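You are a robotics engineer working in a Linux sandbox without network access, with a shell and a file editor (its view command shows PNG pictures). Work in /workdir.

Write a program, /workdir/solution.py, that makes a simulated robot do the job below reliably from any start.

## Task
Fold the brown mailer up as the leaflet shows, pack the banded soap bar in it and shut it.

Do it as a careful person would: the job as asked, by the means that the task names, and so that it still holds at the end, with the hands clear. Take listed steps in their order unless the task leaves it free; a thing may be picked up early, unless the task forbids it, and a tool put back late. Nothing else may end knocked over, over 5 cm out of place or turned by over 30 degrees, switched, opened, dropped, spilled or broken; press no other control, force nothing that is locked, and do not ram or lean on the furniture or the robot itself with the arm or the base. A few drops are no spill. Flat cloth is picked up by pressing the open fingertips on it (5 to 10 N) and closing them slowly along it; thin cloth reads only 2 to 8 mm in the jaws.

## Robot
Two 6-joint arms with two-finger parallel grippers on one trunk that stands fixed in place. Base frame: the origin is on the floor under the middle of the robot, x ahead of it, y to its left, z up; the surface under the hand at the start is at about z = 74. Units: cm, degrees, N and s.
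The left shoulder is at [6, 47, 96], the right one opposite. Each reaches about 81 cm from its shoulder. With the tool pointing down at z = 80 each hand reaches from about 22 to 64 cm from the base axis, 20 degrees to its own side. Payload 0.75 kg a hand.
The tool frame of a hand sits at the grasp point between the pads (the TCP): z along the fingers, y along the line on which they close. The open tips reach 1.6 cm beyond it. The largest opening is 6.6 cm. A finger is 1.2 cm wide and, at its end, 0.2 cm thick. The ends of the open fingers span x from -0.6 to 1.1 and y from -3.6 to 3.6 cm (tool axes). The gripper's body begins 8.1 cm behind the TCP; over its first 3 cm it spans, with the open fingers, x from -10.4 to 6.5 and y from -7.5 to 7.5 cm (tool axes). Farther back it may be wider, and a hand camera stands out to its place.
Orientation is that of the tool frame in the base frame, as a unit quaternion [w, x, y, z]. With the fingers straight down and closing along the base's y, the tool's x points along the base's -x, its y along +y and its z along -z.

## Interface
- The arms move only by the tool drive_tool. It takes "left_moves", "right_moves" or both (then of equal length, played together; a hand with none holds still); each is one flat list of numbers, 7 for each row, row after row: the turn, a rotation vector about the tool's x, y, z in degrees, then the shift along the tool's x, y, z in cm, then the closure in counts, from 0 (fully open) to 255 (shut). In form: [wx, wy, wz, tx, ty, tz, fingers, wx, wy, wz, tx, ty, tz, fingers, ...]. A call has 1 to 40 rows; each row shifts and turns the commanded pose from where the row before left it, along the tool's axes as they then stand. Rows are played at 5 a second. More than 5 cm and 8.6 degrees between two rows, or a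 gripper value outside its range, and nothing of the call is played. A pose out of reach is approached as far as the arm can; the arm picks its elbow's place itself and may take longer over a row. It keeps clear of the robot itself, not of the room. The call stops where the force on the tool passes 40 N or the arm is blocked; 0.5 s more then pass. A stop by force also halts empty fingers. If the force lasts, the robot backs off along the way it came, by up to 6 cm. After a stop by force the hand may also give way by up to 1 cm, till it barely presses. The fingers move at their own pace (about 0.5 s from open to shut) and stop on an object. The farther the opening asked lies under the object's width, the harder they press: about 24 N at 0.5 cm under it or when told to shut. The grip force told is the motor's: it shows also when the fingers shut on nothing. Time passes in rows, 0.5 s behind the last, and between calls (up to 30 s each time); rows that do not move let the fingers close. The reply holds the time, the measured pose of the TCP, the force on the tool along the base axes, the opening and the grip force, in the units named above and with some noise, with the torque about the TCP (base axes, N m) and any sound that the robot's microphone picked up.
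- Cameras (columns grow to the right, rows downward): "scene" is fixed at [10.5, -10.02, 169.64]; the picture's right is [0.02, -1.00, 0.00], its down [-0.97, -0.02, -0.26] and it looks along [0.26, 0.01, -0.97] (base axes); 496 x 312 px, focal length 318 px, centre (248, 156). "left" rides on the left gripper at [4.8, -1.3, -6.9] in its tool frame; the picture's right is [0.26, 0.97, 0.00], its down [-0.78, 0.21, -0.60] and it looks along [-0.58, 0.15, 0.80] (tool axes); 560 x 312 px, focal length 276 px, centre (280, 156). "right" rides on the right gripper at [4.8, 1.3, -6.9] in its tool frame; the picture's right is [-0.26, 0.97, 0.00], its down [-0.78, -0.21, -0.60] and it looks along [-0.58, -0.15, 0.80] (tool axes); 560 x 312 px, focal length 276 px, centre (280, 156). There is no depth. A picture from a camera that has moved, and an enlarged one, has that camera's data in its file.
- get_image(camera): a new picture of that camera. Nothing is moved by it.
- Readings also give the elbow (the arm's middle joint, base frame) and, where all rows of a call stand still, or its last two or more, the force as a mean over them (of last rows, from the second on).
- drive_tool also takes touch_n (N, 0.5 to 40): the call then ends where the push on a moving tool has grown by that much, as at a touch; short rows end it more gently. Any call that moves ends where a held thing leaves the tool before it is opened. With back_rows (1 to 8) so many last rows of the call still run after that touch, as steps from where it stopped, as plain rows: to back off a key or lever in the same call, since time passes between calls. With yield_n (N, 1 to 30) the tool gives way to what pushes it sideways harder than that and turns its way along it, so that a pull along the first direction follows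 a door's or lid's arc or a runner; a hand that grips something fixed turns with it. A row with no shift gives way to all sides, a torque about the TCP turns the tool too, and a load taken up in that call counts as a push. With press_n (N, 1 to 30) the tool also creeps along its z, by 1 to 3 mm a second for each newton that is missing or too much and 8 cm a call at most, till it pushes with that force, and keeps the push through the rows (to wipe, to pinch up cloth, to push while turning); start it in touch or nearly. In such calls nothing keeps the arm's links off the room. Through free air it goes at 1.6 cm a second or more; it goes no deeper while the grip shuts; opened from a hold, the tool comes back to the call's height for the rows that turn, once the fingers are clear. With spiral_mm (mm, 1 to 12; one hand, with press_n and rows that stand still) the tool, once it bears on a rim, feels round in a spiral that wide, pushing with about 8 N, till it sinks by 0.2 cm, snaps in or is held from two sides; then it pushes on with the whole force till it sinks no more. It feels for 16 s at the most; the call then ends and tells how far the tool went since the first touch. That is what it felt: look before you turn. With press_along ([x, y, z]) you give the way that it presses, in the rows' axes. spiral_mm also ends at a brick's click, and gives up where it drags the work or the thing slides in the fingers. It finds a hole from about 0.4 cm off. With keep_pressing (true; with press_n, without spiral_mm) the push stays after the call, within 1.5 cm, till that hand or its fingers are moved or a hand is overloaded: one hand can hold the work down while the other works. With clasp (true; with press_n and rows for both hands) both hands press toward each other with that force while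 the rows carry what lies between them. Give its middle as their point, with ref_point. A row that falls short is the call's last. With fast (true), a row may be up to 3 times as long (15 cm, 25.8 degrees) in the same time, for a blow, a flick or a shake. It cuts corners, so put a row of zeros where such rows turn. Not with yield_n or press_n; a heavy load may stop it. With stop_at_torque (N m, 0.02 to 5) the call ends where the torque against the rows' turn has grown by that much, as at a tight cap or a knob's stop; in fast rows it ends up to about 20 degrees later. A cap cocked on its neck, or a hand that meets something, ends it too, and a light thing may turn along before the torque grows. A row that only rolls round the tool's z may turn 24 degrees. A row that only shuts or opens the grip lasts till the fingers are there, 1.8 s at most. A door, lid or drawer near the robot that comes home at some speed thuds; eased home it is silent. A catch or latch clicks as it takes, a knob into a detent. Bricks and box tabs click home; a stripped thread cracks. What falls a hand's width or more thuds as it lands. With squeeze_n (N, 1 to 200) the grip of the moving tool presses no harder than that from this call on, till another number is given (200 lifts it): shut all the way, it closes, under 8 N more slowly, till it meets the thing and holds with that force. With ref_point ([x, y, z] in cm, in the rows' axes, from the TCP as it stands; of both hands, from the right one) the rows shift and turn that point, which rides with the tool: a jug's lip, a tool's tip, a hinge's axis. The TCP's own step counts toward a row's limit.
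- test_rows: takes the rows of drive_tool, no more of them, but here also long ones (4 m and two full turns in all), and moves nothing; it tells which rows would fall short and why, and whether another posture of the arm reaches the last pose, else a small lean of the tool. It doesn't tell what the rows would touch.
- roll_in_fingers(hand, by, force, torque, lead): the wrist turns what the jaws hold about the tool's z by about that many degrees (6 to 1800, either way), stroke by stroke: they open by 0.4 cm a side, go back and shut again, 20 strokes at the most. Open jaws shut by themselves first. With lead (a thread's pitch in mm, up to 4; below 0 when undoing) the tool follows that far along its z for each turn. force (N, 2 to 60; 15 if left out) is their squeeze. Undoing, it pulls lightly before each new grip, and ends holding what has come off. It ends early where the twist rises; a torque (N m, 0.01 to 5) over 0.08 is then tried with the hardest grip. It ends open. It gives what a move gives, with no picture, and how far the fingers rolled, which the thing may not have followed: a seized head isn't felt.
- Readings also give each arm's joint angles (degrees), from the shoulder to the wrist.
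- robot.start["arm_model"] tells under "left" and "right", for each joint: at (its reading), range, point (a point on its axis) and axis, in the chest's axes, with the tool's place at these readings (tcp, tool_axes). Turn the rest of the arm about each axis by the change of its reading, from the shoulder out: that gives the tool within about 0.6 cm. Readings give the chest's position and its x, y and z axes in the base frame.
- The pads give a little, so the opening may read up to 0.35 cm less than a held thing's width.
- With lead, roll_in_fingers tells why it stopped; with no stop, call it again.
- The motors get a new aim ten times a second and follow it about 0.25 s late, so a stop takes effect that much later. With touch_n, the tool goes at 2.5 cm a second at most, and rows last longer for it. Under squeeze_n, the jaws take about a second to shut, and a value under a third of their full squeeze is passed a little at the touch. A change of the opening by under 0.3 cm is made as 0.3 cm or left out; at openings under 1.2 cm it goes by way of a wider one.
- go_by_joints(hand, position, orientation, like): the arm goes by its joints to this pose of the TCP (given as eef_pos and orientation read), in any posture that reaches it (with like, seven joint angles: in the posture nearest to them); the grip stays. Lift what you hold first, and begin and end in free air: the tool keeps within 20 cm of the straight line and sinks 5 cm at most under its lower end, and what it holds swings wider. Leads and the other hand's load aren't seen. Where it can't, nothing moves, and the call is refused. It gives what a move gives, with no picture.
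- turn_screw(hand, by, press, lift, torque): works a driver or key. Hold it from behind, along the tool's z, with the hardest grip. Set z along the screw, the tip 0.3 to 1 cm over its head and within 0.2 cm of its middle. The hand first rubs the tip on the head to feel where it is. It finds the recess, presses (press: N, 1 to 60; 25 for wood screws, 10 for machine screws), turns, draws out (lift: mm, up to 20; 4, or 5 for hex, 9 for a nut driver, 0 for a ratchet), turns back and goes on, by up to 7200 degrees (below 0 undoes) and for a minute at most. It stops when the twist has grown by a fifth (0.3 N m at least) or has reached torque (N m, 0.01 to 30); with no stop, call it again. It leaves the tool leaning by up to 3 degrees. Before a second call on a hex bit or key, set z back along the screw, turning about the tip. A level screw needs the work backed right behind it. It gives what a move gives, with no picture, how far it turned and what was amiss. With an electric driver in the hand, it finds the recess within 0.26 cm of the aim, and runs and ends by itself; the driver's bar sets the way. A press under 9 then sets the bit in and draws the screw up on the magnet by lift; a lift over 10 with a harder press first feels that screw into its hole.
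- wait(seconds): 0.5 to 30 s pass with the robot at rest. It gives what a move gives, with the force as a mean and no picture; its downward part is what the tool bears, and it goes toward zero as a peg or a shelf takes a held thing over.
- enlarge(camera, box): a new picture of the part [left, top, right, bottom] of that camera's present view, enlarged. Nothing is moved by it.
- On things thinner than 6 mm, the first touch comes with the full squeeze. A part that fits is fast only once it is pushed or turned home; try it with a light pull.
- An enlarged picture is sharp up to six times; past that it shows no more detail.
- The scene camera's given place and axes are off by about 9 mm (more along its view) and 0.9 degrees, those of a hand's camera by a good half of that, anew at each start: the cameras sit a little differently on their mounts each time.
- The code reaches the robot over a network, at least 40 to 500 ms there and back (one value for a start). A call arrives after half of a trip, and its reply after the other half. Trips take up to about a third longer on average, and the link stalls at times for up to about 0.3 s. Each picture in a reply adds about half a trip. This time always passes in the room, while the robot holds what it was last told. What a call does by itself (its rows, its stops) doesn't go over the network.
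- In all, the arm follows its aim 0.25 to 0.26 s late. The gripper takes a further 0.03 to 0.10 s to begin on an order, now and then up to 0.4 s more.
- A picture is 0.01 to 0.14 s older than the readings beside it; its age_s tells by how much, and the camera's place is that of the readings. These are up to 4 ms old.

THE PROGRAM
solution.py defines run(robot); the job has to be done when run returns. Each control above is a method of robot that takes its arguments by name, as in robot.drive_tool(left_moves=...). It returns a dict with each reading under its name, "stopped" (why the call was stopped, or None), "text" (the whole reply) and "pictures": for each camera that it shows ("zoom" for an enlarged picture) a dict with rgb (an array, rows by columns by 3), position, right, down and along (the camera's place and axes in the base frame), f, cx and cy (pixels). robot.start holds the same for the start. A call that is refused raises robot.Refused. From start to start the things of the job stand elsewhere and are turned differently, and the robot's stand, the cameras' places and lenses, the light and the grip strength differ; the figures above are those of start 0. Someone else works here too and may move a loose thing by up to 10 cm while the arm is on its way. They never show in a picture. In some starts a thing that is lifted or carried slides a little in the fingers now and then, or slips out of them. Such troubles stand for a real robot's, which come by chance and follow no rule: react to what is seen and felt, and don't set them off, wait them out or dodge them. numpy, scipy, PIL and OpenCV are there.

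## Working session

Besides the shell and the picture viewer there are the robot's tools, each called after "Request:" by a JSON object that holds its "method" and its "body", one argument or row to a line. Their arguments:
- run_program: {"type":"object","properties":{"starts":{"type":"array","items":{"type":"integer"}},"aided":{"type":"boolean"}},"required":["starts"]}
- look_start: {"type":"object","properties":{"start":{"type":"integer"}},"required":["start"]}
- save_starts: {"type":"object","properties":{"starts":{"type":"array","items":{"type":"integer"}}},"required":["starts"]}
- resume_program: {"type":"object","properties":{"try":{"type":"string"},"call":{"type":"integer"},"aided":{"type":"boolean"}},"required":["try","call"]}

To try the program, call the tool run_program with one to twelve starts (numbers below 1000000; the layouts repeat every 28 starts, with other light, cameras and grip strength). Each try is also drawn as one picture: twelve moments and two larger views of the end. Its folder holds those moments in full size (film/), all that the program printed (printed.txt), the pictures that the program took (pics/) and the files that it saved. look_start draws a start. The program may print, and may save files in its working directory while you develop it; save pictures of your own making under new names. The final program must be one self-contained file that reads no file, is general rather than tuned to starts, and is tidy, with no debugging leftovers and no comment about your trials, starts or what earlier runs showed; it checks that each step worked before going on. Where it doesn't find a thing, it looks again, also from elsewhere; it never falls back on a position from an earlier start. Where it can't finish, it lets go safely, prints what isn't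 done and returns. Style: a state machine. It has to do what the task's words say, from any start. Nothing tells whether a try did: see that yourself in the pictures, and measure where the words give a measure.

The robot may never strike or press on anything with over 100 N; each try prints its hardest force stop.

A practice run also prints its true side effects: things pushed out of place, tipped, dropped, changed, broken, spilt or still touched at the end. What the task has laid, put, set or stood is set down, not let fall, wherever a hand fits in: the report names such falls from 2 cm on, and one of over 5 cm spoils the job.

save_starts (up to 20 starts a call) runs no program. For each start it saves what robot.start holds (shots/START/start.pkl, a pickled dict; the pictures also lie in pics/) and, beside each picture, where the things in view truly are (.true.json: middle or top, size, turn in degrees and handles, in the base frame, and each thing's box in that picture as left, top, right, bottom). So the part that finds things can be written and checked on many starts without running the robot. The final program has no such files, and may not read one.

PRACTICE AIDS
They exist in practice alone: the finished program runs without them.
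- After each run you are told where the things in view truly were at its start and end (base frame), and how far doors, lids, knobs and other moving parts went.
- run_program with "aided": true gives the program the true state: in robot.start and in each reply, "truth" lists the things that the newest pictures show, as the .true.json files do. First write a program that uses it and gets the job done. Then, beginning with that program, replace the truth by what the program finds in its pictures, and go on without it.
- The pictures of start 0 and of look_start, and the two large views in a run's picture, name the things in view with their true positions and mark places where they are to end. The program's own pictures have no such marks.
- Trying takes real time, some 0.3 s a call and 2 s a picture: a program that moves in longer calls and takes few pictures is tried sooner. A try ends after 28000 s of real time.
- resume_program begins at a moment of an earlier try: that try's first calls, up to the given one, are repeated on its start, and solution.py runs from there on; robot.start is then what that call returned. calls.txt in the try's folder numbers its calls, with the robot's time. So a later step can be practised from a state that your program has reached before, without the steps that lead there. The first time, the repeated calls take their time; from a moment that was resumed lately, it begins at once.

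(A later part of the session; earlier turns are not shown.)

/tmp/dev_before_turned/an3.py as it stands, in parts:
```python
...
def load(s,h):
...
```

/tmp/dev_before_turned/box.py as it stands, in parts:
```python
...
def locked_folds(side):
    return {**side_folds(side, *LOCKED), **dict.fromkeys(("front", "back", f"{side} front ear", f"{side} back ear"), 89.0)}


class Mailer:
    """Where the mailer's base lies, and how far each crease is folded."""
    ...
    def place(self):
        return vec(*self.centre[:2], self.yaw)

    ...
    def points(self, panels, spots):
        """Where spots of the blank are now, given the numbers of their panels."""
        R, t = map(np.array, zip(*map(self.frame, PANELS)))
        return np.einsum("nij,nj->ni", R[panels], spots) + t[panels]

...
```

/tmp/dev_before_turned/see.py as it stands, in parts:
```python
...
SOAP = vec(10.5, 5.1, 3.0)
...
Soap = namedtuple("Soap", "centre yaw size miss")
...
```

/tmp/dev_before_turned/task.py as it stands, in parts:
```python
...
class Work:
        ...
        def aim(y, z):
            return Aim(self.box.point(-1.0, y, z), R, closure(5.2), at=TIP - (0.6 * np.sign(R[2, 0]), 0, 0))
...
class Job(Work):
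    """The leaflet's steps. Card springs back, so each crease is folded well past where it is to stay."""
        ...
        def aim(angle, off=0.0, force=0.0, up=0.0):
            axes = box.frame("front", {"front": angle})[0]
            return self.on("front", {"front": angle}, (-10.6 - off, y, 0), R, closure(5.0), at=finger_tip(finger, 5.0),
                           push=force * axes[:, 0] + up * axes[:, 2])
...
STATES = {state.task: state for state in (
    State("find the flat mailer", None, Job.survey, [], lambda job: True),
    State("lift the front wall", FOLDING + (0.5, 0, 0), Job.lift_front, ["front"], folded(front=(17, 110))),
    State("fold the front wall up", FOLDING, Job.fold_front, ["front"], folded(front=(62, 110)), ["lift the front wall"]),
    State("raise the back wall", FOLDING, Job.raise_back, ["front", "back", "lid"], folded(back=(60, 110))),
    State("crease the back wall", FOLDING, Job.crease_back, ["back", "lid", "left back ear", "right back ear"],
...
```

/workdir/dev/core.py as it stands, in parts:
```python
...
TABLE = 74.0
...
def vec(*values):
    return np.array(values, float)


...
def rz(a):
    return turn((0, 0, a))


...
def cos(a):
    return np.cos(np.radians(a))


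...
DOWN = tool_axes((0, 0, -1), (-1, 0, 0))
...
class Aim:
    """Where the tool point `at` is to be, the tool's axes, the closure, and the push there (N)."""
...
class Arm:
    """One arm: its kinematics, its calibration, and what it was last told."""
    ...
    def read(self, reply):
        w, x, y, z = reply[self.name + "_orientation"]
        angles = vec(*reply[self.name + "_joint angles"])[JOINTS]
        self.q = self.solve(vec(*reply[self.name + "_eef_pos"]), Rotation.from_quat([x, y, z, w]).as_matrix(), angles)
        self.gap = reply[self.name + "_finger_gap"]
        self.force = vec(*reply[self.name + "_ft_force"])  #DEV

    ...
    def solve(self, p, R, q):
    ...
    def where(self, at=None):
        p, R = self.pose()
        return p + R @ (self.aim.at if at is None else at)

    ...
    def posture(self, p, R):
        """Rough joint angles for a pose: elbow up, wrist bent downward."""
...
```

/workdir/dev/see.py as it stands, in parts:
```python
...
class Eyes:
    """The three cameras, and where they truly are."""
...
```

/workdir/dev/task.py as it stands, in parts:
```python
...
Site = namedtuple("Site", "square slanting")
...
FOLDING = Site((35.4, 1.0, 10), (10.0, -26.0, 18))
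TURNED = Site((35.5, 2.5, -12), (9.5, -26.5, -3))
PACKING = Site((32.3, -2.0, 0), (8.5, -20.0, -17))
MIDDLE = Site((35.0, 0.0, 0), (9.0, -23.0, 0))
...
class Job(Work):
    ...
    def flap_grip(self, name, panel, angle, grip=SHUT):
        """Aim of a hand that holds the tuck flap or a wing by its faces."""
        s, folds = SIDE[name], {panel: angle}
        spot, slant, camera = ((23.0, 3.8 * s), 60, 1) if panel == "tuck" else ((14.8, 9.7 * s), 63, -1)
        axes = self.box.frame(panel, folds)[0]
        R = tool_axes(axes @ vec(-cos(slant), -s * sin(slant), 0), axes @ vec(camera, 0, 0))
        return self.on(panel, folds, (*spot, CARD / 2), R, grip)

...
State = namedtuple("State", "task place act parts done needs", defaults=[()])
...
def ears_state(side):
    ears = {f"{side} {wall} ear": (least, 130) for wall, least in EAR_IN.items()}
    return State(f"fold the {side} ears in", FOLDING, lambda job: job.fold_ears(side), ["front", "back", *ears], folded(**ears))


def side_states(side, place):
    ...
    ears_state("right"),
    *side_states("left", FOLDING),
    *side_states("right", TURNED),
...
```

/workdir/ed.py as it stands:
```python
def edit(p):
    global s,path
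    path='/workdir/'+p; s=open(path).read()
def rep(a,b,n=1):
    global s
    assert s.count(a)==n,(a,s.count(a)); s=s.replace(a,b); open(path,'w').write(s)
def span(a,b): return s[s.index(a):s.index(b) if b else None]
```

```bash
cd /workdir; cat mock.py; cat dev/coll.py
```

```text
#!/usr/bin/env python3
"""mock.py stages [first stage to report] [dx dy dyaw]: reach and clearances without the simulator"""
import sys,pickle,inspect
exec(''.join(open(f'/workdir/dev/{f}.py').read() for f in('core','box','see','task','coll')))
np.set_printoptions(precision=0,suppress=True,linewidth=200)
which=eval(sys.argv[1]); off=vec(*([float(v) for v in sys.argv[2:5]] or [0,0,0]))
STRICT=bool(__import__('os').environ.get('STRICT'))
ROOMONLY=__import__('os').environ.get('ROOMONLY'); SKIP=__import__('os').environ.get('SKIP','soap').split(','); ONLY=__import__('os').environ.get('ONLY')
class Rob:
    wait=lambda s,**k:None
    start=pickle.load(open('/workdir/shots/5/start.pkl','rb'))
SO=Soap(vec(*eval(__import__('os').environ.get('SOAP','46,-27')),74),eval(__import__('os').environ.get('SYAW','14')),SOAP,0); soap_in_place=lambda *a:True; find_soap=lambda v:SO; soap_inside=lambda *a:False; Eyes.hand_view=lambda *a:None
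frames=[]; loud=[False]; touched=[]
class Mock(Job):
    def look(s,*a,**k): s.park()
    def confirm(s): pass
    def carry_soap(s,soap,way,**o): s.hands.move({'right':way},**o)
    def shut_on_card(s,name,aim): s.hands.move({name:aim},free=False)
    def sight_soap(s):
        s.hands.travel({'right':s.eyes.stance('right',(8,45,0),SO.centre+2*UP,27)}); return SO
    def snap(s,*a,**k): s.note(a[0] if a else "")
    def say(s,*a): pass
    def note(s,tag,*a,**k):
        if loud[0]:
            im=draw_state(s.hands,s.box,{h:s.hands[h].q for h in HANDS},{h:s.hands[h].gap for h in HANDS}); cv2.putText(im,tag,(5,15),0,.5,(0,0,0)); frames.append(im)
    def on(s,panel,folds,*a,**k):
        r=Job.on(s,panel,folds,*a,**k); r.folds=folds; touched.clear(); touched.append(panel); return r
job=Mock(Rob()); H=job.hands; job.box=Mailer(*eval(__import__('os').environ.get('BOX','32.4,-4.2,5')))
move0=Hands.move
def follow_(rows,last,free,dwell,**o):
    worst={}; q5=[]; n=len(next(iter(rows.values())))
    for i in range(n):
        for h,tr in rows.items(): a=H[h]; a.q=a.goal=tr[i][0]; a.gap=max(FULL_GAP*(1-tr[i][3]/255),0.6*(o.get('dwell',0)==5 or dwell==5)); q5.append(a.q)
        if loud[0] and (i%2==0 or i==n-1) and (not tagged[0] or i==n-1):
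            for k,v in clearances(H,job.box,{h:H[h].q for h in HANDS},{h:H[h].gap for h in HANDS},list(rows),getattr(job,'extra',{})).items(): worst[k]=min(worst.get(k,9),v)
    for h in rows: H[h].aim=last[h]
    H.clicks+=1
    acc[0]+=n; acc[1]+=q5
    for k,v in worst.items(): acc[2][k]=min(acc[2].get(k,9),v)
H._follow=follow_; H.reply={'text':''}; tagged=[False]; acc=[0,[],{}]
def report(names,STRICT=STRICT):
    q=np.array(acc[1]); bad={k:v for k,v in acc[2].items() if not('finger' in k and (k.split('/')[1] in touched or v==0 or v<1e-3) and '/r.' not in k and not STRICT) and v<(0.25 if 'finger' in k and '/r.' not in k and STRICT!=2 else 1.2) and not any(w in k for w in SKIP) and (not ROOMONLY or k.split('/')[1] in ROOM or '/r.' in k)}
    warn=' '.join(f'q{j+1}={q[:,j].min():.0f}..{q[:,j].max():.0f}' for j,(lo,hi) in {1:(-50,64),2:(38,160),3:(-160,160),4:(14,120),5:(-165,165)}.items() if q[:,j].min()<lo or q[:,j].max()>hi)
    warn+=''.join(f' {h}.lean{v[:2]}' for h,v in leans.items() if np.linalg.norm(v)>2); leans.clear()
    if loud[0] and (bad or warn) and (not ONLY or STRICT==2):
        st=[f for f in inspect.stack()[2:] if f.function not in('<module>',)]
        print(' ','<'.join(f'{f.function}:{f.lineno-L0}' for f in st[:2]),''.join(n[0] for n in names),warn,' '.join(f'{k}={v:.1f}' for k,v in sorted(bad.items(),key=lambda t:t[1])[:7]))
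    acc[1]=[]; acc[2]={}
L0=sum(open(f'/workdir/dev/{f}.py').read().count('\n') for f in('core','box','see'))
def move(ways,**o):
    ways={h:[w] if isinstance(w,Aim) else list(w) for h,w in ways.items()}; keep=dict(job.box.folds)
    for i in range(max(map(len,ways.values()))):
        leg={h:w[min(i,len(w)-1)] for h,w in ways.items()}; tagged[0]=False
        for a in leg.values():
            if getattr(a,'folds',None): job.box.folds.update(a.folds); tagged[0]=True
        move0(H,leg,**o)
    tagged[0]=False; report(ways)
def travel(ways): Hands.travel(H,ways); report(ways,2)
H.move=move; H.travel=travel
job.extra={'soap':_box((25,52),(-38,-20.5),(74,77))}
SH=float(__import__('os').environ.get('SH',0)); LAY=__import__('os').environ.get('LAY'); job.eyes.top=Top(0,19.5,23.5+SH)
if LAY:
    top,pl,so={'15':(Top(45,26.2,-4.2),(42.1,7.3,27),(62.3,-13.3,25)),'27':(Top(45,25.1,-.5),(39.6,7.7,35),(64.4,-12.1,52))}[LAY]
    job.eyes.top=top; job.box=Mailer(*pl); SO=Soap(vec(*so[:2],74),so[2],SOAP,0); job.extra['soap']=CUBE*SOAP@rz(so[2]).T+SO.centre
    for k in('wood','guests','leaflet'): ROOM[k]=(ROOM[k]+(top.near-19.5,top.left-24,0))@rz(45).T
else:
    for k in('wood','guests'): ROOM[k][:,1]+=SH
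    job.extra['soap'][:,1]+=min(SH,0); job.box.centre[1]+=SH; SO.centre[1]+=SH*.8
leaned0=Arm.leaned; leans={}; job.park()
def leaned(a,p,R,at=TIP):
    R2=leaned0(a,p,R,at); v=rotvec(R.T@R2); leans[a.name[0]]=max(leans.get(a.name[0],v),v,key=np.linalg.norm); return R2
Arm.leaned=leaned
for i,st in enumerate(list(STATES.values())[1:],1):
    loud[0]=i in which
    if i>max(which): break
    if loud[0]: print(i,st.task)
    try:
        if i==1: job.bring_to(job.site(st.place))
        pl=job.site(TURNED if st.place is None else st.place)
        job.box=Mailer(*(pl+off*loud[0]),job.box.folds); keep=dict(job.box.folds)
        st.act(job)
        job.box.folds.update({k:v for k,v in {**{3:dict(front=76),4:dict(lid=4),5:dict(front=68,back=80),6:dict(front=68,back=83),7:dict(front=74),8:dict(lid=4),10:dict(lid=4),11:dict(lid=-43)},**eval(__import__('os').environ.get('FOLDS','{}'))}.get(i,{}).items()})
        job.park(LOW if i==18 else WATCH)

    except Trouble as e:
        import traceback; print('TROUBLE',i,e,[f'{f.name}:{f.lineno-L0}' for f in traceback.extract_tb(e.__traceback__) if f.lineno>L0]); break
print('rows',acc[0])

# ---- clearance checks (development)
from scipy.spatial import ConvexHull
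import itertools
def _box(x,y,z): return np.array(list(itertools.product(x,y,z)),float)
def hand_parts(name,gap):
    g=gap/2; P={}
    for s in (1,-1):
        P[f'finger{s:+d}']=np.vstack([_box((-.15,1.05),(s*g,s*(g+.2)),(1.6,)),_box((-3.7,2.5),(s*(g+.4),s*(g+2.9)),(-5.3,)),_box((-3,1.5),(s*(g+.4),s*(g+2.6)),(-7.8,))])
    P['rail']=_box((-3,2.5),(-7.5,7.5),(-7.8,-10.6)); P['motor']=_box((-4.4,3.2),(-3.5,3.5),(-9,-21))
    P['dummy']=_box((-11,-4),(-2.4,2.4),(-8.3,-13.3)); c=-1.3*SIDE[name]; P['cam']=_box((2.5,6.5),(c-1.4,c+1.4),(-6.5,-9.7))
    return P
from scipy.optimize import nnls
def hull_dist(A,B):
    D=(A[:,None]-B[None]).reshape(-1,3); lam,_=nnls(np.vstack([D.T,np.full(len(D),1e3)]),np.array([0,0,0,1e3]))
    return float(np.linalg.norm(lam@D/lam.sum()))
def arm_world(arm,q,gap):
    p,R=arm.pose(q); W={k:v@R.T+p for k,v in hand_parts(arm.name,gap).items()}
    _,_,ax,pt=arm.chain(q+arm.offsets); wr=p-20*R[:,2]; el=pt[2]+arm.shift
    u=unit(wr-el); a=ax[2]; b=cross(u,a); W['forearm']=np.array([c+i*2.8*a+j*2.8*b for c in (el,wr+2*u) for i in(1,-1) for j in (1,-1)])
    return W
ROOM={'beam':_box((-10,17),(-70,70),(76,83.3)),'table':_box((19,80),(-80,23),(70,74)),'leaflet':np.array([(x,y,z) for y in(-20,18) for x,z in((62,74),(72,99),(82,74))],float),
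      'wood':_box((18,62),(24,80),(70,75.1)),'guests':_box((25.5,46),(-40,-34.3),(74,79.4))}
def box_world(m):
    return {k:np.array([m.point(x,y,z,k) for x,y in PANELS[k][3] for z in (0,CARD)]) for k in PANELS}
def clearances(H,m,qs,gaps,moving,extra={}):
    W={h:arm_world(H[h],qs[h],gaps[h]) for h in HANDS}; B=box_world(m) if m else {}; out={}
    def test(key,A,C):
        if (A.min(0)-C.max(0)).max()>2.5 or (C.min(0)-A.max(0)).max()>2.5: return
        out[key]=min(out.get(key,9),hull_dist(A,C))
    for h in moving:
        for k,A in W[h].items():
            for n,C in {**ROOM,**extra}.items():
                if n=='table':
                    if not k.startswith('finger'): out[f'{h[0]}.{k}/table']=A[:,2].min()-TABLE
                else: test(f'{h[0]}.{k}/{n}',A,C)
            for n,C in B.items():
                if C[:,2].max()>TABLE+0.5: test(f'{h[0]}.{k}/{n}',A,C)
    for k,A in W['left'].items():
        for n,C in W['right'].items(): test(f'l.{k}/r.{n}',A,C)
    return out
def draw_state(H,m,qs,gaps,extra={},size=420):
    objs=[(v,(150,150,150)) for k,v in ROOM.items() if k!='table']+[(v,(60,200,60)) for v in extra.values()]+[(v,(60,120,190)) for v in box_world(m).values()]
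    for h,c in (('left',(200,60,40)),('right',(40,40,200))): objs+=[(v,c) for v in arm_world(H[h],qs[h],gaps[h]).values()]
    ims=[]; c0=m.centre+[3,0,10]; sc=size/64
    for u,v in (((0,-1,0),(-1,0,0)),((0,-1,0),(0,0,-1)),((1,0,0),(0,0,-1))):
        im=np.full((size,size,3),255,np.uint8); Mx=np.array([u,v],float).T
        if v[2]: cv2.line(im,(0,int(size/2+10*sc)),(size,int(size/2+10*sc)),(0,0,0),1)
        for A,c in objs: cv2.polylines(im,[cv2.convexHull(((A-c0)@Mx*sc+size/2).astype(np.int32))],True,c,1,cv2.LINE_AA)
        ims.append(im if not v[2] else im[int(size*.2):int(size*.7)])
    return np.hstack([ims[0],np.vstack(ims[1:])[:size]])
```

```bash
cd /workdir; cat > mf.sh <<'EOF'
#!/bin/bash
./mock.py "$@" | sed -E 's/ [lr]\.finger[-+]1\/[a-z ]+=[0-9.]+//g' | grep -v -E '^  [a-z_:0-9<]+ [lr]+ *$'
EOF
chmod +x mf.sh; time LAY=15 ./mf.sh "range(1,19)"
```

```text
1 lift the front wall
  approach:66<lift_front:312 r  r.lean[ 1. -8.] 
  approach:67<lift_front:312 r  r.lean[ 1. -7.] 
  together:114<lift_front:314 rl  r.lean[ 1. -8.] 
  together:114<lift_front:316 rl  r.lean[  2. -12.] 
  together:114<lift_front:318 rl  r.lean[  2. -12.] 
  withdraw:76<lift_front:320 lr  r.lean[  2. -13.] 
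2 fold the front wall up
  together:114<sweep_front:338 rl  r.lean[ 1. -3.] 
  together:114<sweep_front:341 rl  r.lean[ 1. -2.] 
3 raise the back wall
  approach:66<pinch_front:127 r  r.lean[ 1. -8.] 
  approach:67<pinch_front:127 r  r.lean[ 2. -9.] 
  shut_on_card:-872<pinch_front:128 r  r.lean[  2. -12.] 
  tip_up:138<raise_back:371 r  r.lean[  3. -12.] 
  raise_back:373 r  r.lean[  3. -12.] 
  let_go:80<raise_back:374 r  r.lean[  2. -12.] 
  withdraw:76<let_go:81 r  r.lean[  2. -11.] 
  approach:66<hold:85 r  r.lean[  2. -10.] 
  approach:67<hold:85 r q2=59..64 r.lean[  3. -13.] r.cam/front=0.5 r.cam/right front ear=0.7
  hold:86<hold_floor:90 r q2=65..65 r.lean[  3. -14.] r.cam/front=0.4 r.cam/right front ear=0.5
  together:114<raise_back:376 lr q2=32..65 r.lean[  3. -14.] r.cam/front=0.4 r.cam/right front ear=0.5
  together:114<raise_back:377 lr q2=34..65 r.lean[  3. -14.] r.cam/front=0.4 r.cam/right front ear=0.5
  withdraw:76<raise_back:378 r q2=56..65 r.lean[  3. -13.] r.cam/front=0.4 r.cam/right front ear=0.5
  together:114<raise_back:384 lr  r.rail/right wing=0.8
  together:114<raise_back:387 lr  r.rail/right wing=0.8
4 crease the back wall
  together:114<crease_back:403 lr  r.rail/right wing=0.8
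  together:114<crease_back:409 lr  r.rail/right wing=0.8
5 fold the left ears in
  approach:67<hold:85 r  r.rail/lid=0.8 r.rail/right wing=0.9
  hold:86<hold_floor:90 r  r.rail/lid=0.6 r.rail/right wing=0.7
  together:114<fold_ear:426 lr  l.motor/left wing=0.0 l.rail/left wing=0.0 r.rail/lid=0.6 r.rail/right wing=0.7 l.rail/lid=0.7
  together:114<fold_ear:429 lr  l.rail/left wing=0.2 l.motor/left wing=0.3 r.rail/lid=0.6 r.rail/right wing=0.7
  together:114<fold_ear:426 lr  l.cam/left wing=0.1 r.rail/lid=0.6 r.rail/right wing=0.7
  together:114<fold_ear:429 lr  l.cam/left wing=0.1 r.rail/lid=0.6 r.rail/right wing=0.7
  withdraw:76<fold_ears:443 r  r.rail/lid=0.7 r.rail/right wing=0.7
6 fold the right ears in
  approach:66<fold_ear:425 r  r.lean[  2. -10.]
  approach:67<fold_ear:425 r q2=65..67 r.lean[ 14. -36.] r.cam/table=-1.5
  together:114<fold_ear:426 rl q2=41..67 r.lean[  8. -27.] r.dummy/tuck=0.5 r.rail/right wing=0.8 r.dummy/right wing=0.8 r.dummy/lid=0.9
  together:114<fold_ear:429 rl  r.dummy/tuck=1.1 r.dummy/right wing=1.1
7 raise the left wall
8 roll the left wall in
  slide:176<fold_side:560 l  l.cam/left wing=0.0 l.cam/lid=0.0 l.rail/left wing=0.5 l.motor/left wing=0.7 l.cam/tuck=1.0
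9 raise the right wall
  raise_side:485<<lambda>:797 l 
10 roll the right wall in
  together:114<roll_side:522 rl  r.cam/right wing=0.8 r.cam/lid=1.0
  latch_side:531<fold_side:557 r  r.cam/right wing=0.9 r.cam/lid=1.1
  latch_side:532<fold_side:557 r  r.cam/right wing=1.0 r.cam/lid=1.2
  latch_side:540<fold_side:557 r  r.cam/right wing=1.0 r.cam/lid=1.2
  latch_side:544<fold_side:557 r  r.cam/right wing=1.0 r.cam/lid=1.2
  let_go:80<fold_side:561 r  r.cam/right wing=1.0 r.cam/lid=1.2
  withdraw:76<let_go:81 r  r.cam/right wing=1.1
11 open the lid wide
  open_lid:578 r  r.lean[-2.  1.] 
  together:114<open_lid:580 rl  r.lean[-7. -6.]
  together:114<open_lid:583 rl  r.lean[-6. -6.]
  withdraw:76<open_lid:585 r  r.lean[-3. -1.] 
12 pack the soap bar
  take_soap:610<pack_soap:631 r  r.lean[ -0. -21.] 
  carry_soap:-873<pack_soap:634 r  r.rail/right wing=1.0
  carry_soap:-873<pack_soap:637 r  r.lean[ 0. -5.] 
  carry_soap:-873<pack_soap:639 r  r.lean[ 0. -5.] r.rail/lid=1.1 r.cam/right top=1.1
  pack_soap:640 r q2=64..64 r.lean[ 0. -4.] r.cam/right top=0.4 r.cam/right inner=0.4 r.rail/lid=0.5 r.cam/right outer=1.0 r.cam/right front ear=1.1
  pack_soap:643 r q2=64..64 r.lean[ 0. -4.] r.cam/right top=0.4 r.cam/right inner=0.4 r.rail/lid=0.5 r.cam/right outer=1.0 r.cam/right front ear=1.1
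  pack_soap:644 r  r.lean[ 0. -5.] 
13 fold the tuck flap
  approach:66<take_flap:658 l q2=1..67 l.lean[ -2. -10.] l.forearm/leaflet=0.0 l.motor/leaflet=0.0
  approach:67<take_flap:658 l q2=67..67 l.lean[-2. -8.] l.forearm/leaflet=0.0 l.motor/leaflet=0.2
  shut_on_card:-872<take_flap:659 l q2=67..67 l.lean[-1. -5.] 
TROUBLE 13 the right hand does not reach [48.  1. 89.] ['fold_tuck:697', 'twist:664']
rows 1886
real	0m12.957s
user	0m13.075s
sys	0m0.076s
```

View /workdir/shots/15/pics/000_scene.png

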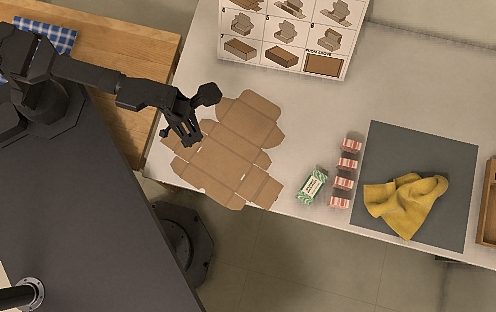

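```bash
cd /workdir; nproc; cat dev/reachscan.py; cat dev/box.py
```

```text
2
import sys,pickle,inspect
exec(''.join(open(f'/workdir/dev/{f}.py').read() for f in('core','box','see','task')))
L0=sum(open(f'/workdir/dev/{f}.py').read().count('\n') for f in('core','box','see'))
class Rob:
    wait=lambda s,**k:None
    start=pickle.load(open('/workdir/shots/15/start.pkl','rb'))
SO=Soap(vec(64.4,-12.1,74),52,SOAP,0); soap_in_place=lambda *a:True; Eyes.hand_view=lambda *a:None
def uv(u,v,yaw): return vec((u-v)/2**.5,(u+v)/2**.5,yaw)
S=eval(sys.argv[1]); sites={id(FOLDING):uv(*S[0]),id(TURNED):uv(*S[1]),id(PACKING):uv(*S[2])}; print(list(sites.values()))
class Mock(Job):
    def look(s,*a,**k): pass
    def confirm(s): pass
    def site(s,p): return sites.get(id(p),sites[id(FOLDING)])
    def carry_soap(s,soap,way,**o): s.hands.move({'right':way},**o)
    def shut_on_card(s,name,aim): s.hands.move({name:aim},free=False)
    def sight_soap(s): return SO
    def say(s,*a): pass
    def note(s,*a,**k): pass
job=Mock(Rob()); H=job.hands; job.box=Mailer(*sites[id(FOLDING)]); log={}
def dist(h,a,R=None):
    R=a.R if R is None else R
    return np.linalg.norm(a.point-R@a.at-20*R[:,2]-H[h].points[1])
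def move(ways,**o):
    st=[f for f in inspect.stack()[1:] if f.function not in('<module>','<lambda>','together','approach','hold','shut_on_card','withdraw','carry_soap')]
    for h,w in ways.items():
        w=[w] if isinstance(w,Aim) else list(w)
        for a in w:
            d=dist(h,a)-58.0
            if d>0:
                ly=next((k for k in sorted(range(-60,61),key=abs) if dist(h,a,a.R@ry(k))<58),99)
                r=(a.point-H[h].points[1])*(1,1,0); ax=unit(cross(r,UP))
                lr=next((k for k in range(60) if dist(h,a,turn(ax*k)@a.R)<58),99)
                key=(h[0],'<'.join(f.function for f in st[:2])); log[key]=max(log.get(key,(0,)),(round(d,1),ly,lr))
        H[h].aim=w[-1]; H[h].gap=0.85
    H.clicks+=1
H.move=H.travel=move; H.settle=lambda *a:None
Arm.where=lambda s,at=None: s.aim.point
for i,st in enumerate(list(STATES.values())[1:],1):
    job.box=Mailer(*job.site(TURNED if st.place is None else st.place),job.box.folds); log.clear()
    st.act(job)
    job.box.folds.update({3:dict(front=76),4:dict(lid=4),5:dict(front=68,back=80),6:dict(front=68,back=83),7:dict(front=74),8:dict(lid=4),10:dict(lid=4),11:dict(lid=-43)}.get(i,{}))
    print(i,st.task,'; '.join(f'{k[0]} {k[1]} {v[0]} y{v[1]} r{v[2]}' for k,v in log.items()))


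# ---------------------------------------------------------------- the mailer

CARD = 0.3


def _panels():
    """name: (parent, a point on its crease, the way out across the crease, outline) on the flat blank."""
    def across(*half):
        return [*half, *[(x, -y) for x, y in half[::-1]]]

    def along(*half):
        return [*half, *[(-x, y) for x, y in half[::-1]]]

    panels = {
        "base": (None, (-5.15, 0), (1, 0), across((-5.15, 8.82), (5.14, 8.82))),
        "front": ("base", (-5.15, 0), (-1, 0), across((-9.9, 0.4), (-10.6, 1.0), (-10.6, 8.55), (-5.15, 8.55))),
        "back": ("base", (5.14, 0), (1, 0), across((5.14, 8.55), (10.65, 8.55))),
        "lid": ("back", (10.65, 0), (1, 0), across((10.65, 7.8), (20.61, 7.8))),
        "tuck": ("lid", (20.61, 0), (1, 0), across((20.61, 7.3), (23.6, 7.3), (24.5, 7.05), (25.2, 6.4), (25.45, 5.5))),
    }
    ear = [(5.5, 8.5), (5.5, 12.95), (5.85, 13.3), (8.85, 13.3), (10.3, 10.7), (10.45, 8.5)]
    wing = [(10.8, 7.72), (10.9, 8.2), (11.4, 9.3), (12.3, 10.35), (13.6, 11.4), (15.25, 12.38), (18.35, 12.38), (20.05, 7.72)]
    for side, s in SIDE.items():
        for name, parent, crease, outline in (
                ("front ear", "front", 8.5, [(-x, y) for x, y in ear]),
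                ("back ear", "back", 8.5, ear),
                ("wing", "lid", 7.72, wing),
                ("outer", "base", 8.82, along((-5.25, 8.82), (-5.25, 14.34))),
                ("top", f"{side} outer", 14.34, along((-4.92, 14.34), (-4.92, 15.01))),
                ("inner", f"{side} top", 15.01, along((-4.89, 15.01), (-4.6, 20.38), (-0.95, 20.38), (-0.9, 20.68)))):
            panels[f"{side} {name}"] = (parent, (0, s * crease), (0, s), [(x, s * y) for x, y in outline])
    return panels


def _rims(spacing=0.5):
    """Points along the panels' edges: which panel, where on the blank, and the way out there."""
    rims = []
    for index, (*_, outline) in enumerate(PANELS.values()):
        corners = np.array([(x, y, 0.0) for x, y in outline])
        sense = np.sign(cross(corners, np.roll(corners, -1, 0))[:, 2].sum())
        for a, b in zip(corners, np.roll(corners, -1, 0)):
            length = np.linalg.norm(b - a)
            if length > 1.0:
                way = unit(b - a)
                rims += [(index, a + way * t, sense * cross(way, UP)) for t in np.linspace(0.3, length - 0.3, int(length / spacing))]
    return [np.array(column) for column in zip(*rims)]


PANELS = _panels()
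RIM_PANEL, RIM_SPOT, RIM_OUT = _rims()
LOCKED = (90.0, 81.0, 99.0)     # outer wall, top and inner wall of a side whose tab is in its slot


def side_folds(side, outer, top, inner):
    return {f"{side} outer": outer, f"{side} top": top, f"{side} inner": inner}


def locked_folds(side):
    return {**side_folds(side, *LOCKED), **dict.fromkeys(("front", "back", f"{side} front ear", f"{side} back ear"), 89.0)}


class Mailer:
    """Where the mailer's base lies, and how far each crease is folded."""

    def __init__(self, x, y, yaw, folds=None):
        self.centre, self.yaw = vec(x, y, TABLE), yaw
        self.folds = {**dict.fromkeys(PANELS, 0.0), **(folds or {})}

    @property
    def place(self):
        return vec(*self.centre[:2], self.yaw)

    def locked(self, panel):
        """Whether a side wall whose tab is in its slot holds this panel fast."""
        return any(panel in locked_folds(side) and side_folds(side, *LOCKED).items() <= self.folds.items() for side in HANDS)

    def frame(self, panel="base", folds=None):
        """Rotation and shift that take points of the flat blank to where that panel has them."""
        parent, crease, out, _ = PANELS[panel]
        R, t = self.frame(parent, folds) if parent else (rz(self.yaw), self.centre)
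        angle = (folds or {}).get(panel, self.folds[panel])
        fold, pivot = turn((out[1] * angle, -out[0] * angle, 0)), vec(*crease, CARD / 2)
        return R @ fold, t + R @ (pivot - fold @ pivot)

    def point(self, x, y, z, panel="base", folds=None):
        R, t = self.frame(panel, folds)
        return t + R @ vec(x, y, z)

    def way(self, x, y, z):
        return rz(self.yaw) @ vec(x, y, z)

    def axes(self, z, x):
        return tool_axes(self.way(*z), self.way(*x))

    def points(self, panels, spots):
        """Where spots of the blank are now, given the numbers of their panels."""
        R, t = map(np.array, zip(*map(self.frame, PANELS)))
        return np.einsum("nij,nj->ni", R[panels], spots) + t[panels]

    def faces(self):
        """Corners of both faces of every panel."""
        for panel, (*_, outline) in PANELS.items():
            R, t = self.frame(panel)
            for z in (0.0, CARD):
                yield np.array([(x, y, z) for x, y in outline]) @ R.T + t
```

```bash
cd /workdir; cat > dev/reachscan.py <<'EOF'
import sys,pickle,inspect
exec(''.join(open(f'/workdir/dev/{f}.py').read() for f in('core','box','see','task')))
class Rob:
    wait=lambda s,**k:None
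    start=pickle.load(open('/workdir/shots/15/start.pkl','rb'))
SO=Soap(vec(64.4,-12.1,74),52,SOAP,0); soap_in_place=lambda *a:True; Eyes.hand_view=lambda *a:None
REF=vec(45,6,10)
class Mock(Job):
    def look(s,*a,**k): pass
    def confirm(s): pass
    def site(s,p): return REF
    def carry_soap(s,soap,way,**o): s.hands.move({'right':way},**o)
    def take_soap(s,soap): s.taken=Aim((40,-20,80),DOWN); return vec(0,0,0)
    def shut_on_card(s,name,aim): s.hands.move({name:aim},free=False)
    def sight_soap(s): return SO
    def say(s,*a): pass
    def note(s,*a,**k): pass
job=Mock(Rob()); H=job.hands; job.box=Mailer(*REF); job.eyes.top=Top(45,26.2,-4.2); log=[]
def move(ways,**o):
    st=[f for f in inspect.stack()[1:] if f.function not in('<module>','<lambda>','together','approach','hold','shut_on_card','withdraw','carry_soap')]
    for h,w in ways.items():
        w=[w] if isinstance(w,Aim) else list(w)
        for a in w: log.append((i,h,st[0].function,(a.tcp-20*a.R[:,2]-job.box.centre)@rz(job.box.yaw)))
        H[h].aim=w[-1]; H[h].gap=0.85
    H.clicks+=1
H.move=H.travel=move; H.settle=lambda *a:None
Arm.where=lambda s,at=None: s.aim.point
for i,st in enumerate(list(STATES.values())[1:],1):
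    job.box=Mailer(*REF,job.box.folds)
    st.act(job)
    job.box.folds.update({3:dict(front=76),4:dict(lid=4),5:dict(front=68,back=80),6:dict(front=68,back=83),7:dict(front=74),8:dict(lid=4),10:dict(lid=4),11:dict(lid=-43)}.get(i,{}))
def excess(i,h,place):
    W=np.array([w for j,g,_,w in log if j==i and g==h]).reshape(-1,3)
    if not len(W): return -9,''
    W=W@rz(place[2]).T+(*place[:2],TABLE)-H[h].points[1]; r=np.linalg.norm(W,axis=1)
    e=r-np.minimum(58.3,np.where(W[:,2]<0,60.6*cos(12-np.degrees(np.arcsin(W[:,2]/r))),99))
    return e.max(),[f for j,g,f,_ in log if j==i and g==h][e.argmax()]
def uv(u,v,yaw): return vec((u-v)/2**.5,(u+v)/2**.5,yaw)
states,depths,vs,yaws=map(eval,sys.argv[1:5])
for d in depths:
  for v in vs:
    for yaw in yaws:
        print(f'{d:4} {v:4} {yaw:4}',' '.join(f'{i}:{excess(i,"left",uv(26.2+d,v,yaw))[0]:4.0f}/{excess(i,"right",uv(26.2+d,v,yaw))[0]:<4.0f}' for i in states))
EOF
python3 dev/reachscan.py "range(1,11)" "(10,7)" "(-24,-27.4,-31)" "(-10,0,10,18,28)"; python3 dev/reachscan.py "range(11,19)" "(8.5,6)" "(-19,-22,-26)" "(-30,-20,-10,0)"
```

```text
  10  -24  -10 1:   1/9    2:   3/-1   3:   3/6    4:   4/-15  5:  -1/-2   6: -12/-6   7: -13/-6   8:   2/-6   9: -17/-8   10: -17/-1  
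  10  -24    0 1:  -3/7    2:  -0/-1   3:  -1/5    4:   0/-12  5:  -6/-2   6: -13/-5   7: -16/-5   8:  -2/-5   9: -18/-6   10: -18/-1  
  10  -24   10 1:  -6/6    2:  -3/0    3:  -5/5    4:  -3/-9   5: -11/-2   6: -14/-0   7: -19/-5   8:  -7/-5   9: -19/-3   10: -19/-0  
  10  -24   18 1:  -8/4    2:  -5/1    3:  -8/4    4:  -6/-5   5: -15/-1   6: -15/4    7: -21/-4   8: -10/-4   9: -19/-1   10: -19/-0  
  10  -24   28 1: -11/3    2:  -7/2    3: -13/4    4: -10/-1   5: -18/-1   6: -15/8    7: -22/-2   8: -13/-2   9: -19/2    10: -19/1   
  10 -27.4  -10 1:   4/8    2:   6/-2   3:   6/5    4:   7/-15  5:   2/-3   6:  -9/-6   7: -10/-6   8:   5/-6   9: -13/-8   10: -13/-1  
  10 -27.4    0 1:   1/6    2:   3/-1   3:   2/5    4:   3/-12  5:  -4/-3   6: -10/-4   7: -13/-6   8:   1/-6   9: -15/-6   10: -15/-1  
  10 -27.4   10 1:  -3/4    2:   0/-0   3:  -2/4    4:  -0/-8   5:  -8/-2   6: -11/1    7: -15/-5   8:  -4/-5   9: -16/-3   10: -16/-1  
  10 -27.4   18 1:  -5/3    2:  -2/1    3:  -5/4    4:  -3/-5   5: -12/-2   6: -11/4    7: -17/-4   8:  -7/-4   9: -16/-0   10: -16/-0  
  10 -27.4   28 1:  -8/2    2:  -4/2    3: -10/4    4:  -7/-0   5: -14/-1   6: -11/9    7: -19/-2   8: -10/-2   9: -16/3    10: -16/0   
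  10  -31  -10 1:   7/7    2:  10/-2   3:  10/5    4:  10/-14  5:   5/-3   6:  -5/-6   7:  -6/-7   8:   8/-7   9: -10/-8   10: -10/-2  
  10  -31    0 1:   4/5    2:   7/-1   3:   6/4    4:   7/-11  5:  -0/-3   6:  -6/-3   7:  -9/-6   8:   4/-6   9: -11/-5   10: -11/-2  
  10  -31   10 1:   1/4    2:   4/-0   3:   1/3    4:   3/-7   5:  -5/-3   6:  -7/2    7: -12/-5   8:  -0/-5   9: -12/-2   10: -12/-1  
  10  -31   18 1:  -2/2    2:   2/1    3:  -2/3    4:  -0/-4   5:  -9/-2   6:  -8/5    7: -14/-4   8:  -4/-4   9: -12/0    10: -12/-1  
  10  -31   28 1:  -4/1    2:  -1/2    3:  -7/3    4:  -3/1    5: -11/-1   6:  -8/10   7: -15/-2   8:  -7/-2   9: -12/4    10: -12/0   
   7  -24  -10 1:  -0/6    2:   2/-4   3:   2/3    4:   3/-18  5:  -3/-5   6: -13/-9   7: -14/-9   8:   0/-9   9: -17/-11  10: -17/-3  
   7  -24    0 1:  -4/4    2:  -1/-4   3:  -2/2    4:  -1/-15  5:  -8/-5   6: -14/-7   7: -17/-8   8:  -4/-8   9: -18/-9   10: -18/-4  
   7  -24   10 1:  -7/3    2:  -4/-3   3:  -6/2    4:  -5/-11  5: -13/-5   6: -14/-3   7: -19/-8   8:  -8/-8   9: -19/-6   10: -19/-3  
   7  -24   18 1:  -9/1    2:  -6/-2   3:  -9/1    4:  -8/-8   5: -16/-4   6: -14/1    7: -21/-7   8: -12/-7   9: -19/-4   10: -19/-3  
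   7  -24   28 1: -12/0    2:  -8/-1   3: -14/1    4: -10/-4   5: -18/-4   6: -14/5    7: -23/-5   8: -13/-5   9: -19/-0   10: -19/-2  
   7 -27.4  -10 1:   3/5    2:   5/-5   3:   5/2    4:   6/-18  5:   0/-6   6:  -9/-9   7: -10/-9   8:   4/-9   9: -14/-11  10: -14/-4  
   7 -27.4    0 1:  -0/3    2:   2/-4   3:   1/2    4:   2/-15  5:  -5/-6   6: -10/-7   7: -13/-9   8:  -1/-9   9: -15/-8   10: -15/-4  
   7 -27.4   10 1:  -4/2    2:  -0/-3   3:  -3/1    4:  -1/-11  5: -10/-5   6: -11/-2   7: -16/-8   8:  -5/-8   9: -16/-6   10: -16/-4  
   7 -27.4   18 1:  -6/0    2:  -2/-2   3:  -7/1    4:  -4/-7   5: -14/-5   6: -11/2    7: -18/-7   8:  -8/-7   9: -16/-3   10: -16/-3  
   7 -27.4   28 1:  -8/-1   2:  -5/-1   3: -11/1    4:  -7/-3   5: -14/-4   6: -11/6    7: -19/-5   8: -10/-5   9: -15/-0   10: -15/-3  
   7  -31  -10 1:   6/4    2:   9/-5   3:   9/2    4:   9/-17  5:   4/-6   6:  -6/-9   7:  -7/-10  8:   7/-10  9: -10/-11  10: -10/-5  
   7  -31    0 1:   3/2    2:   6/-4   3:   4/1    4:   6/-14  5:  -2/-6   6:  -7/-6   7: -10/-9   8:   3/-9   9: -11/-8   10: -11/-5  
   7  -31   10 1:  -0/1    2:   3/-3   3:   0/0    4:   2/-10  5:  -7/-6   6:  -7/-1   7: -12/-8   8:  -2/-8   9: -12/-5   10: -12/-4  
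   7  -31   18 1:  -2/-1   2:   1/-2   3:  -3/0    4:  -1/-6   5: -10/-5   6:  -7/3    7: -14/-7   8:  -5/-7   9: -12/-3   10: -12/-4  
   7  -31   28 1:  -5/-2   2:  -2/-1   3:  -8/0    4:  -3/-2   5: -11/-4   6:  -8/7    7: -16/-5   8:  -6/-5   9: -12/1    10: -12/-3  
 8.5  -19  -30 11: -17/7    12:  -9/9    13:   7/-10  14:   7/4    15:  -9/-13  16:   5/5    17:  -8/-7   18:  -8/4   
 8.5  -19  -20 11: -20/3    12:  -9/9    13:   2/-5   14:   2/5    15: -12/-9   16:   1/4    17: -12/-4   18: -12/5   
 8.5  -19  -10 11: -22/3    12:  -9/9    13:  -3/0    14:  -3/5    15: -16/-5   16:  -4/4    17: -17/1    18: -17/7   
 8.5  -19    0 11: -23/4    12:  -9/9    13:  -9/5    14:  -9/5    15: -19/-1   16:  -9/4    17: -21/6    18: -21/9   
 8.5  -22  -30 11: -14/6    12:  -9/8    13:  10/-10  14:  10/4    15:  -6/-12  16:   8/4    17:  -6/-8   18:  -6/3   
 8.5  -22  -20 11: -17/2    12:  -9/8    13:   5/-5   14:   5/4    15: -10/-9   16:   3/4    17: -10/-3   18: -10/5   
 8.5  -22  -10 11: -19/3    12:  -9/8    13:  -1/1    14:  -1/4    15: -13/-5   16:  -2/3    17: -15/1    18: -15/7   
 8.5  -22    0 11: -20/3    12:  -9/8    13:  -7/6    14:  -7/5    15: -17/-0   16:  -7/4    17: -19/6    18: -19/9   
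 8.5  -26  -30 11: -11/4    12:  -9/7    13:  13/-9   14:  13/3    15:  -2/-12  16:  11/3    17:  -2/-7   18:  -2/3   
 8.5  -26  -20 11: -13/2    12:  -9/7    13:   8/-4   14:   8/3    15:  -6/-8   16:   7/3    17:  -7/-2   18:  -7/5   
 8.5  -26  -10 11: -15/2    12:  -9/7    13:   2/2    14:   2/3    15: -10/-4   16:   1/3    17: -12/2    18: -12/7   
 8.5  -26    0 11: -16/2    12:  -9/7    13:  -4/7    14:  -4/4    15: -13/1    16:  -4/3    17: -16/7    18: -16/9   
   6  -19  -30 11: -18/5    12:  -9/7    13:   6/-13  14:   6/2    15: -10/-15  16:   4/2    17:  -9/-10  18:  -9/2   
   6  -19  -20 11: -21/1    12:  -9/7    13:   1/-8   14:   1/2    15: -13/-11  16:  -0/2    17: -14/-6   18: -14/3   
   6  -19  -10 11: -22/1    12:  -9/7    13:  -5/-2   14:  -5/2    15: -17/-7   16:  -5/2    17: -18/-2   18: -18/5   
   6  -19    0 11: -23/1    12:  -9/6    13: -10/3    14: -10/3    15: -20/-3   16: -10/2    17: -21/3    18: -21/7   
   6  -22  -30 11: -15/4    12:  -9/6    13:   9/-12  14:   9/1    15:  -7/-15  16:   7/2    17:  -7/-10  18:  -7/1   
   6  -22  -20 11: -18/0    12:  -9/6    13:   3/-7   14:   3/1    15: -11/-11  16:   2/1    17: -11/-6   18: -11/2   
   6  -22  -10 11: -19/0    12:  -9/6    13:  -2/-2   14:  -2/2    15: -14/-7   16:  -3/1    17: -16/-1   18: -16/4   
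   6  -22    0 11: -20/1    12:  -9/6    13:  -8/4    14:  -8/2    15: -17/-2   16:  -8/1    17: -19/4    18: -19/6   
   6  -26  -30 11: -11/1    12:  -9/5    13:  12/-11  14:  12/1    15:  -3/-14  16:  10/1    17:  -4/-9   18:  -4/0   
   6  -26  -20 11: -14/-1   12:  -9/5    13:   7/-6   14:   7/1    15:  -7/-10  16:   5/0    17:  -8/-5   18:  -8/2   
   6  -26  -10 11: -15/-1   12:  -9/5    13:   1/-1   14:   1/1    15: -10/-6   16:   0/0    17: -13/-0   18: -13/4   
   6  -26    0 11: -16/-0   12:  -9/5    13:  -5/5    14:  -5/1    15: -14/-1   16:  -5/1    17: -17/4    18: -17/6   
```

```bash
cd /workdir; cat > /tmp/e.py <<'EOF'
exec(open('/workdir/ed.py').read()); edit('dev/task.py')
rep('''TURNED = Site((35.5, 2.5, -12), (9.5, -26.5, -3))
PACKING = Site((32.3, -2.0, 0), (8.5, -20.0, -17))''','''CORNERING = Site((35.4, 1.0, 10), (8.5, -24.5, 7))
TURNED = Site((35.5, 2.5, -12), (8.5, -24.5, -8))
PACKING = Site((32.3, -2.0, 0), (7.0, -19.5, -14))''')
rep('''State(f"fold the {side} ears in", FOLDING,''','''State(f"fold the {side} ears in", CORNERING,''')
rep('''*side_states("left", FOLDING),''','''*side_states("left", CORNERING),''')
EOF
python3 /tmp/e.py; LAY=15 ./mf.sh "range(5,19)"
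```

```text
5 fold the left ears in
  approach:68<hold:86 r  r.rail/lid=0.8 r.rail/right wing=0.9
  hold:87<hold_floor:91 r  r.rail/lid=0.6 r.rail/right wing=0.7
  together:115<fold_ear:427 lr  l.motor/left wing=0.0 l.rail/left wing=0.0 r.rail/lid=0.6 r.rail/right wing=0.7 l.rail/lid=0.7
  together:115<fold_ear:430 lr  l.rail/left wing=0.2 l.motor/left wing=0.3 r.rail/lid=0.6 r.rail/right wing=0.7
  together:115<fold_ear:427 lr  l.cam/left wing=0.1 r.rail/lid=0.6 r.rail/right wing=0.7
  together:115<fold_ear:430 lr  l.cam/left wing=0.1 r.rail/lid=0.6 r.rail/right wing=0.7
  withdraw:77<fold_ears:444 r  r.rail/lid=0.7 r.rail/right wing=0.7
6 fold the right ears in
  approach:68<fold_ear:426 r  r.rail/right wing=1.2
  together:115<fold_ear:427 rl  r.dummy/tuck=0.5 r.rail/right wing=0.8 r.dummy/right wing=0.8 r.dummy/lid=0.9
  together:115<fold_ear:430 rl  r.dummy/tuck=1.1 r.dummy/right wing=1.1
7 raise the left wall
8 roll the left wall in
  slide:177<fold_side:561 l  l.cam/left wing=0.0 l.cam/lid=0.0 l.cam/tuck=1.0
9 raise the right wall
  raise_side:486<<lambda>:798 l 
10 roll the right wall in
  together:115<roll_side:523 rl  r.cam/right wing=0.8 r.cam/lid=1.0
  latch_side:532<fold_side:558 r  r.cam/right wing=0.9 r.cam/lid=1.1
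  latch_side:533<fold_side:558 r  r.cam/right wing=1.0 r.cam/lid=1.2
  latch_side:541<fold_side:558 r  r.cam/right wing=1.0 r.cam/lid=1.2
  latch_side:545<fold_side:558 r  r.cam/right wing=1.0 r.cam/lid=1.2
  let_go:81<fold_side:562 r  r.cam/right wing=1.0 r.cam/lid=1.2
  withdraw:77<let_go:82 r  r.cam/right wing=1.1
11 open the lid wide
  together:115<open_lid:581 rl  r.lean[-3. -4.]
  together:115<open_lid:584 rl  r.lean[-3. -4.]
12 pack the soap bar
  take_soap:611<pack_soap:632 r  r.lean[ -0. -21.] 
  carry_soap:-873<pack_soap:635 r  r.rail/right wing=0.8
  pack_soap:641 r  r.rail/lid=0.8 r.cam/right top=1.1 r.cam/right inner=1.1
  pack_soap:644 r  r.rail/lid=0.8 r.cam/right top=1.1 r.cam/right inner=1.1
13 fold the tuck flap
TROUBLE 13 the right hand does not reach [46.  1. 88.] ['fold_tuck:698', 'twist:665']
rows 1886
```

```bash
cd /workdir; cat > /tmp/t13.py <<'EOF'
import sys,pickle
exec(''.join(open(f'/workdir/dev/{f}.py').read() for f in('core','box','see','task')))
np.set_printoptions(precision=0,suppress=True,linewidth=200)
class Rob:
    start=pickle.load(open('/workdir/shots/15/start.pkl','rb'))
job=Job(Rob()); H=job.hands; print(H['right'].limits.T)
for top in (Top(0,19.5,23.5),Top(45,26.2,-4.2)):
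    job.eyes.top=top; job.box=Mailer(*job.site(PACKING),{**locked_folds('left'),**locked_folds('right'),'lid':-43}); print(job.box.place)
    q=None
    for a in range(0,121,15):
        aim=job.flap_grip('right','tuck',a); arm=H['right']
        q=arm.solve(aim.tcp,aim.R,arm.posture(aim.tcp,aim.R) if q is None else q); print(a,q,np.linalg.norm(aim.tcp-20*aim.R[:,2]-arm.points[1]).round(1))
EOF
python3 /tmp/t13.py
```

```text
[[-175. -104.    2. -175. -105. -175.]
 [ 175.   70.  178.  175.  126.  175.]]
[32. -2.  0.]
0 [ 25.  49.  72.  73.  77. 110.] 52.3
15 [27. 42. 80. 73. 68. 96.] 49.9
30 [28. 37. 89. 75. 58. 80.] 47.2
45 [30. 32. 97. 81. 49. 62.] 44.4
60 [ 33.  28. 105.  94.  41.  38.] 41.5
75 [ 35.  27. 111. 113.  38.   8.] 38.9
90 [ 37.  27. 117. 134.  41. -23.] 36.8
105 [ 39.  30. 120. 149.  49. -49.] 35.3
120 [ 41.  35. 121. 157.  61. -68.] 34.8
[ 38.   9. -14.]
0 [ 31.  54.  60.  79.  61. 121.] 55.1
15 [ 33.  49.  68.  77.  52. 108.] 53.3
30 [36. 43. 75. 78. 42. 94.] 51.3
45 [39. 39. 82. 84. 31. 76.] 49.3
60 [ 42.  37.  89. 100.  22.  48.] 47.3
75 [ 45.  36.  94. 135.  18.   2.] 45.6
90 [ 48.  37.  97. 167.  24. -41.] 44.3
105 [ 50.  39.  99. 182.  35. -66.] 43.5
120 [ 52.  43. 100. 187.  46. -82.] 43.3
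```

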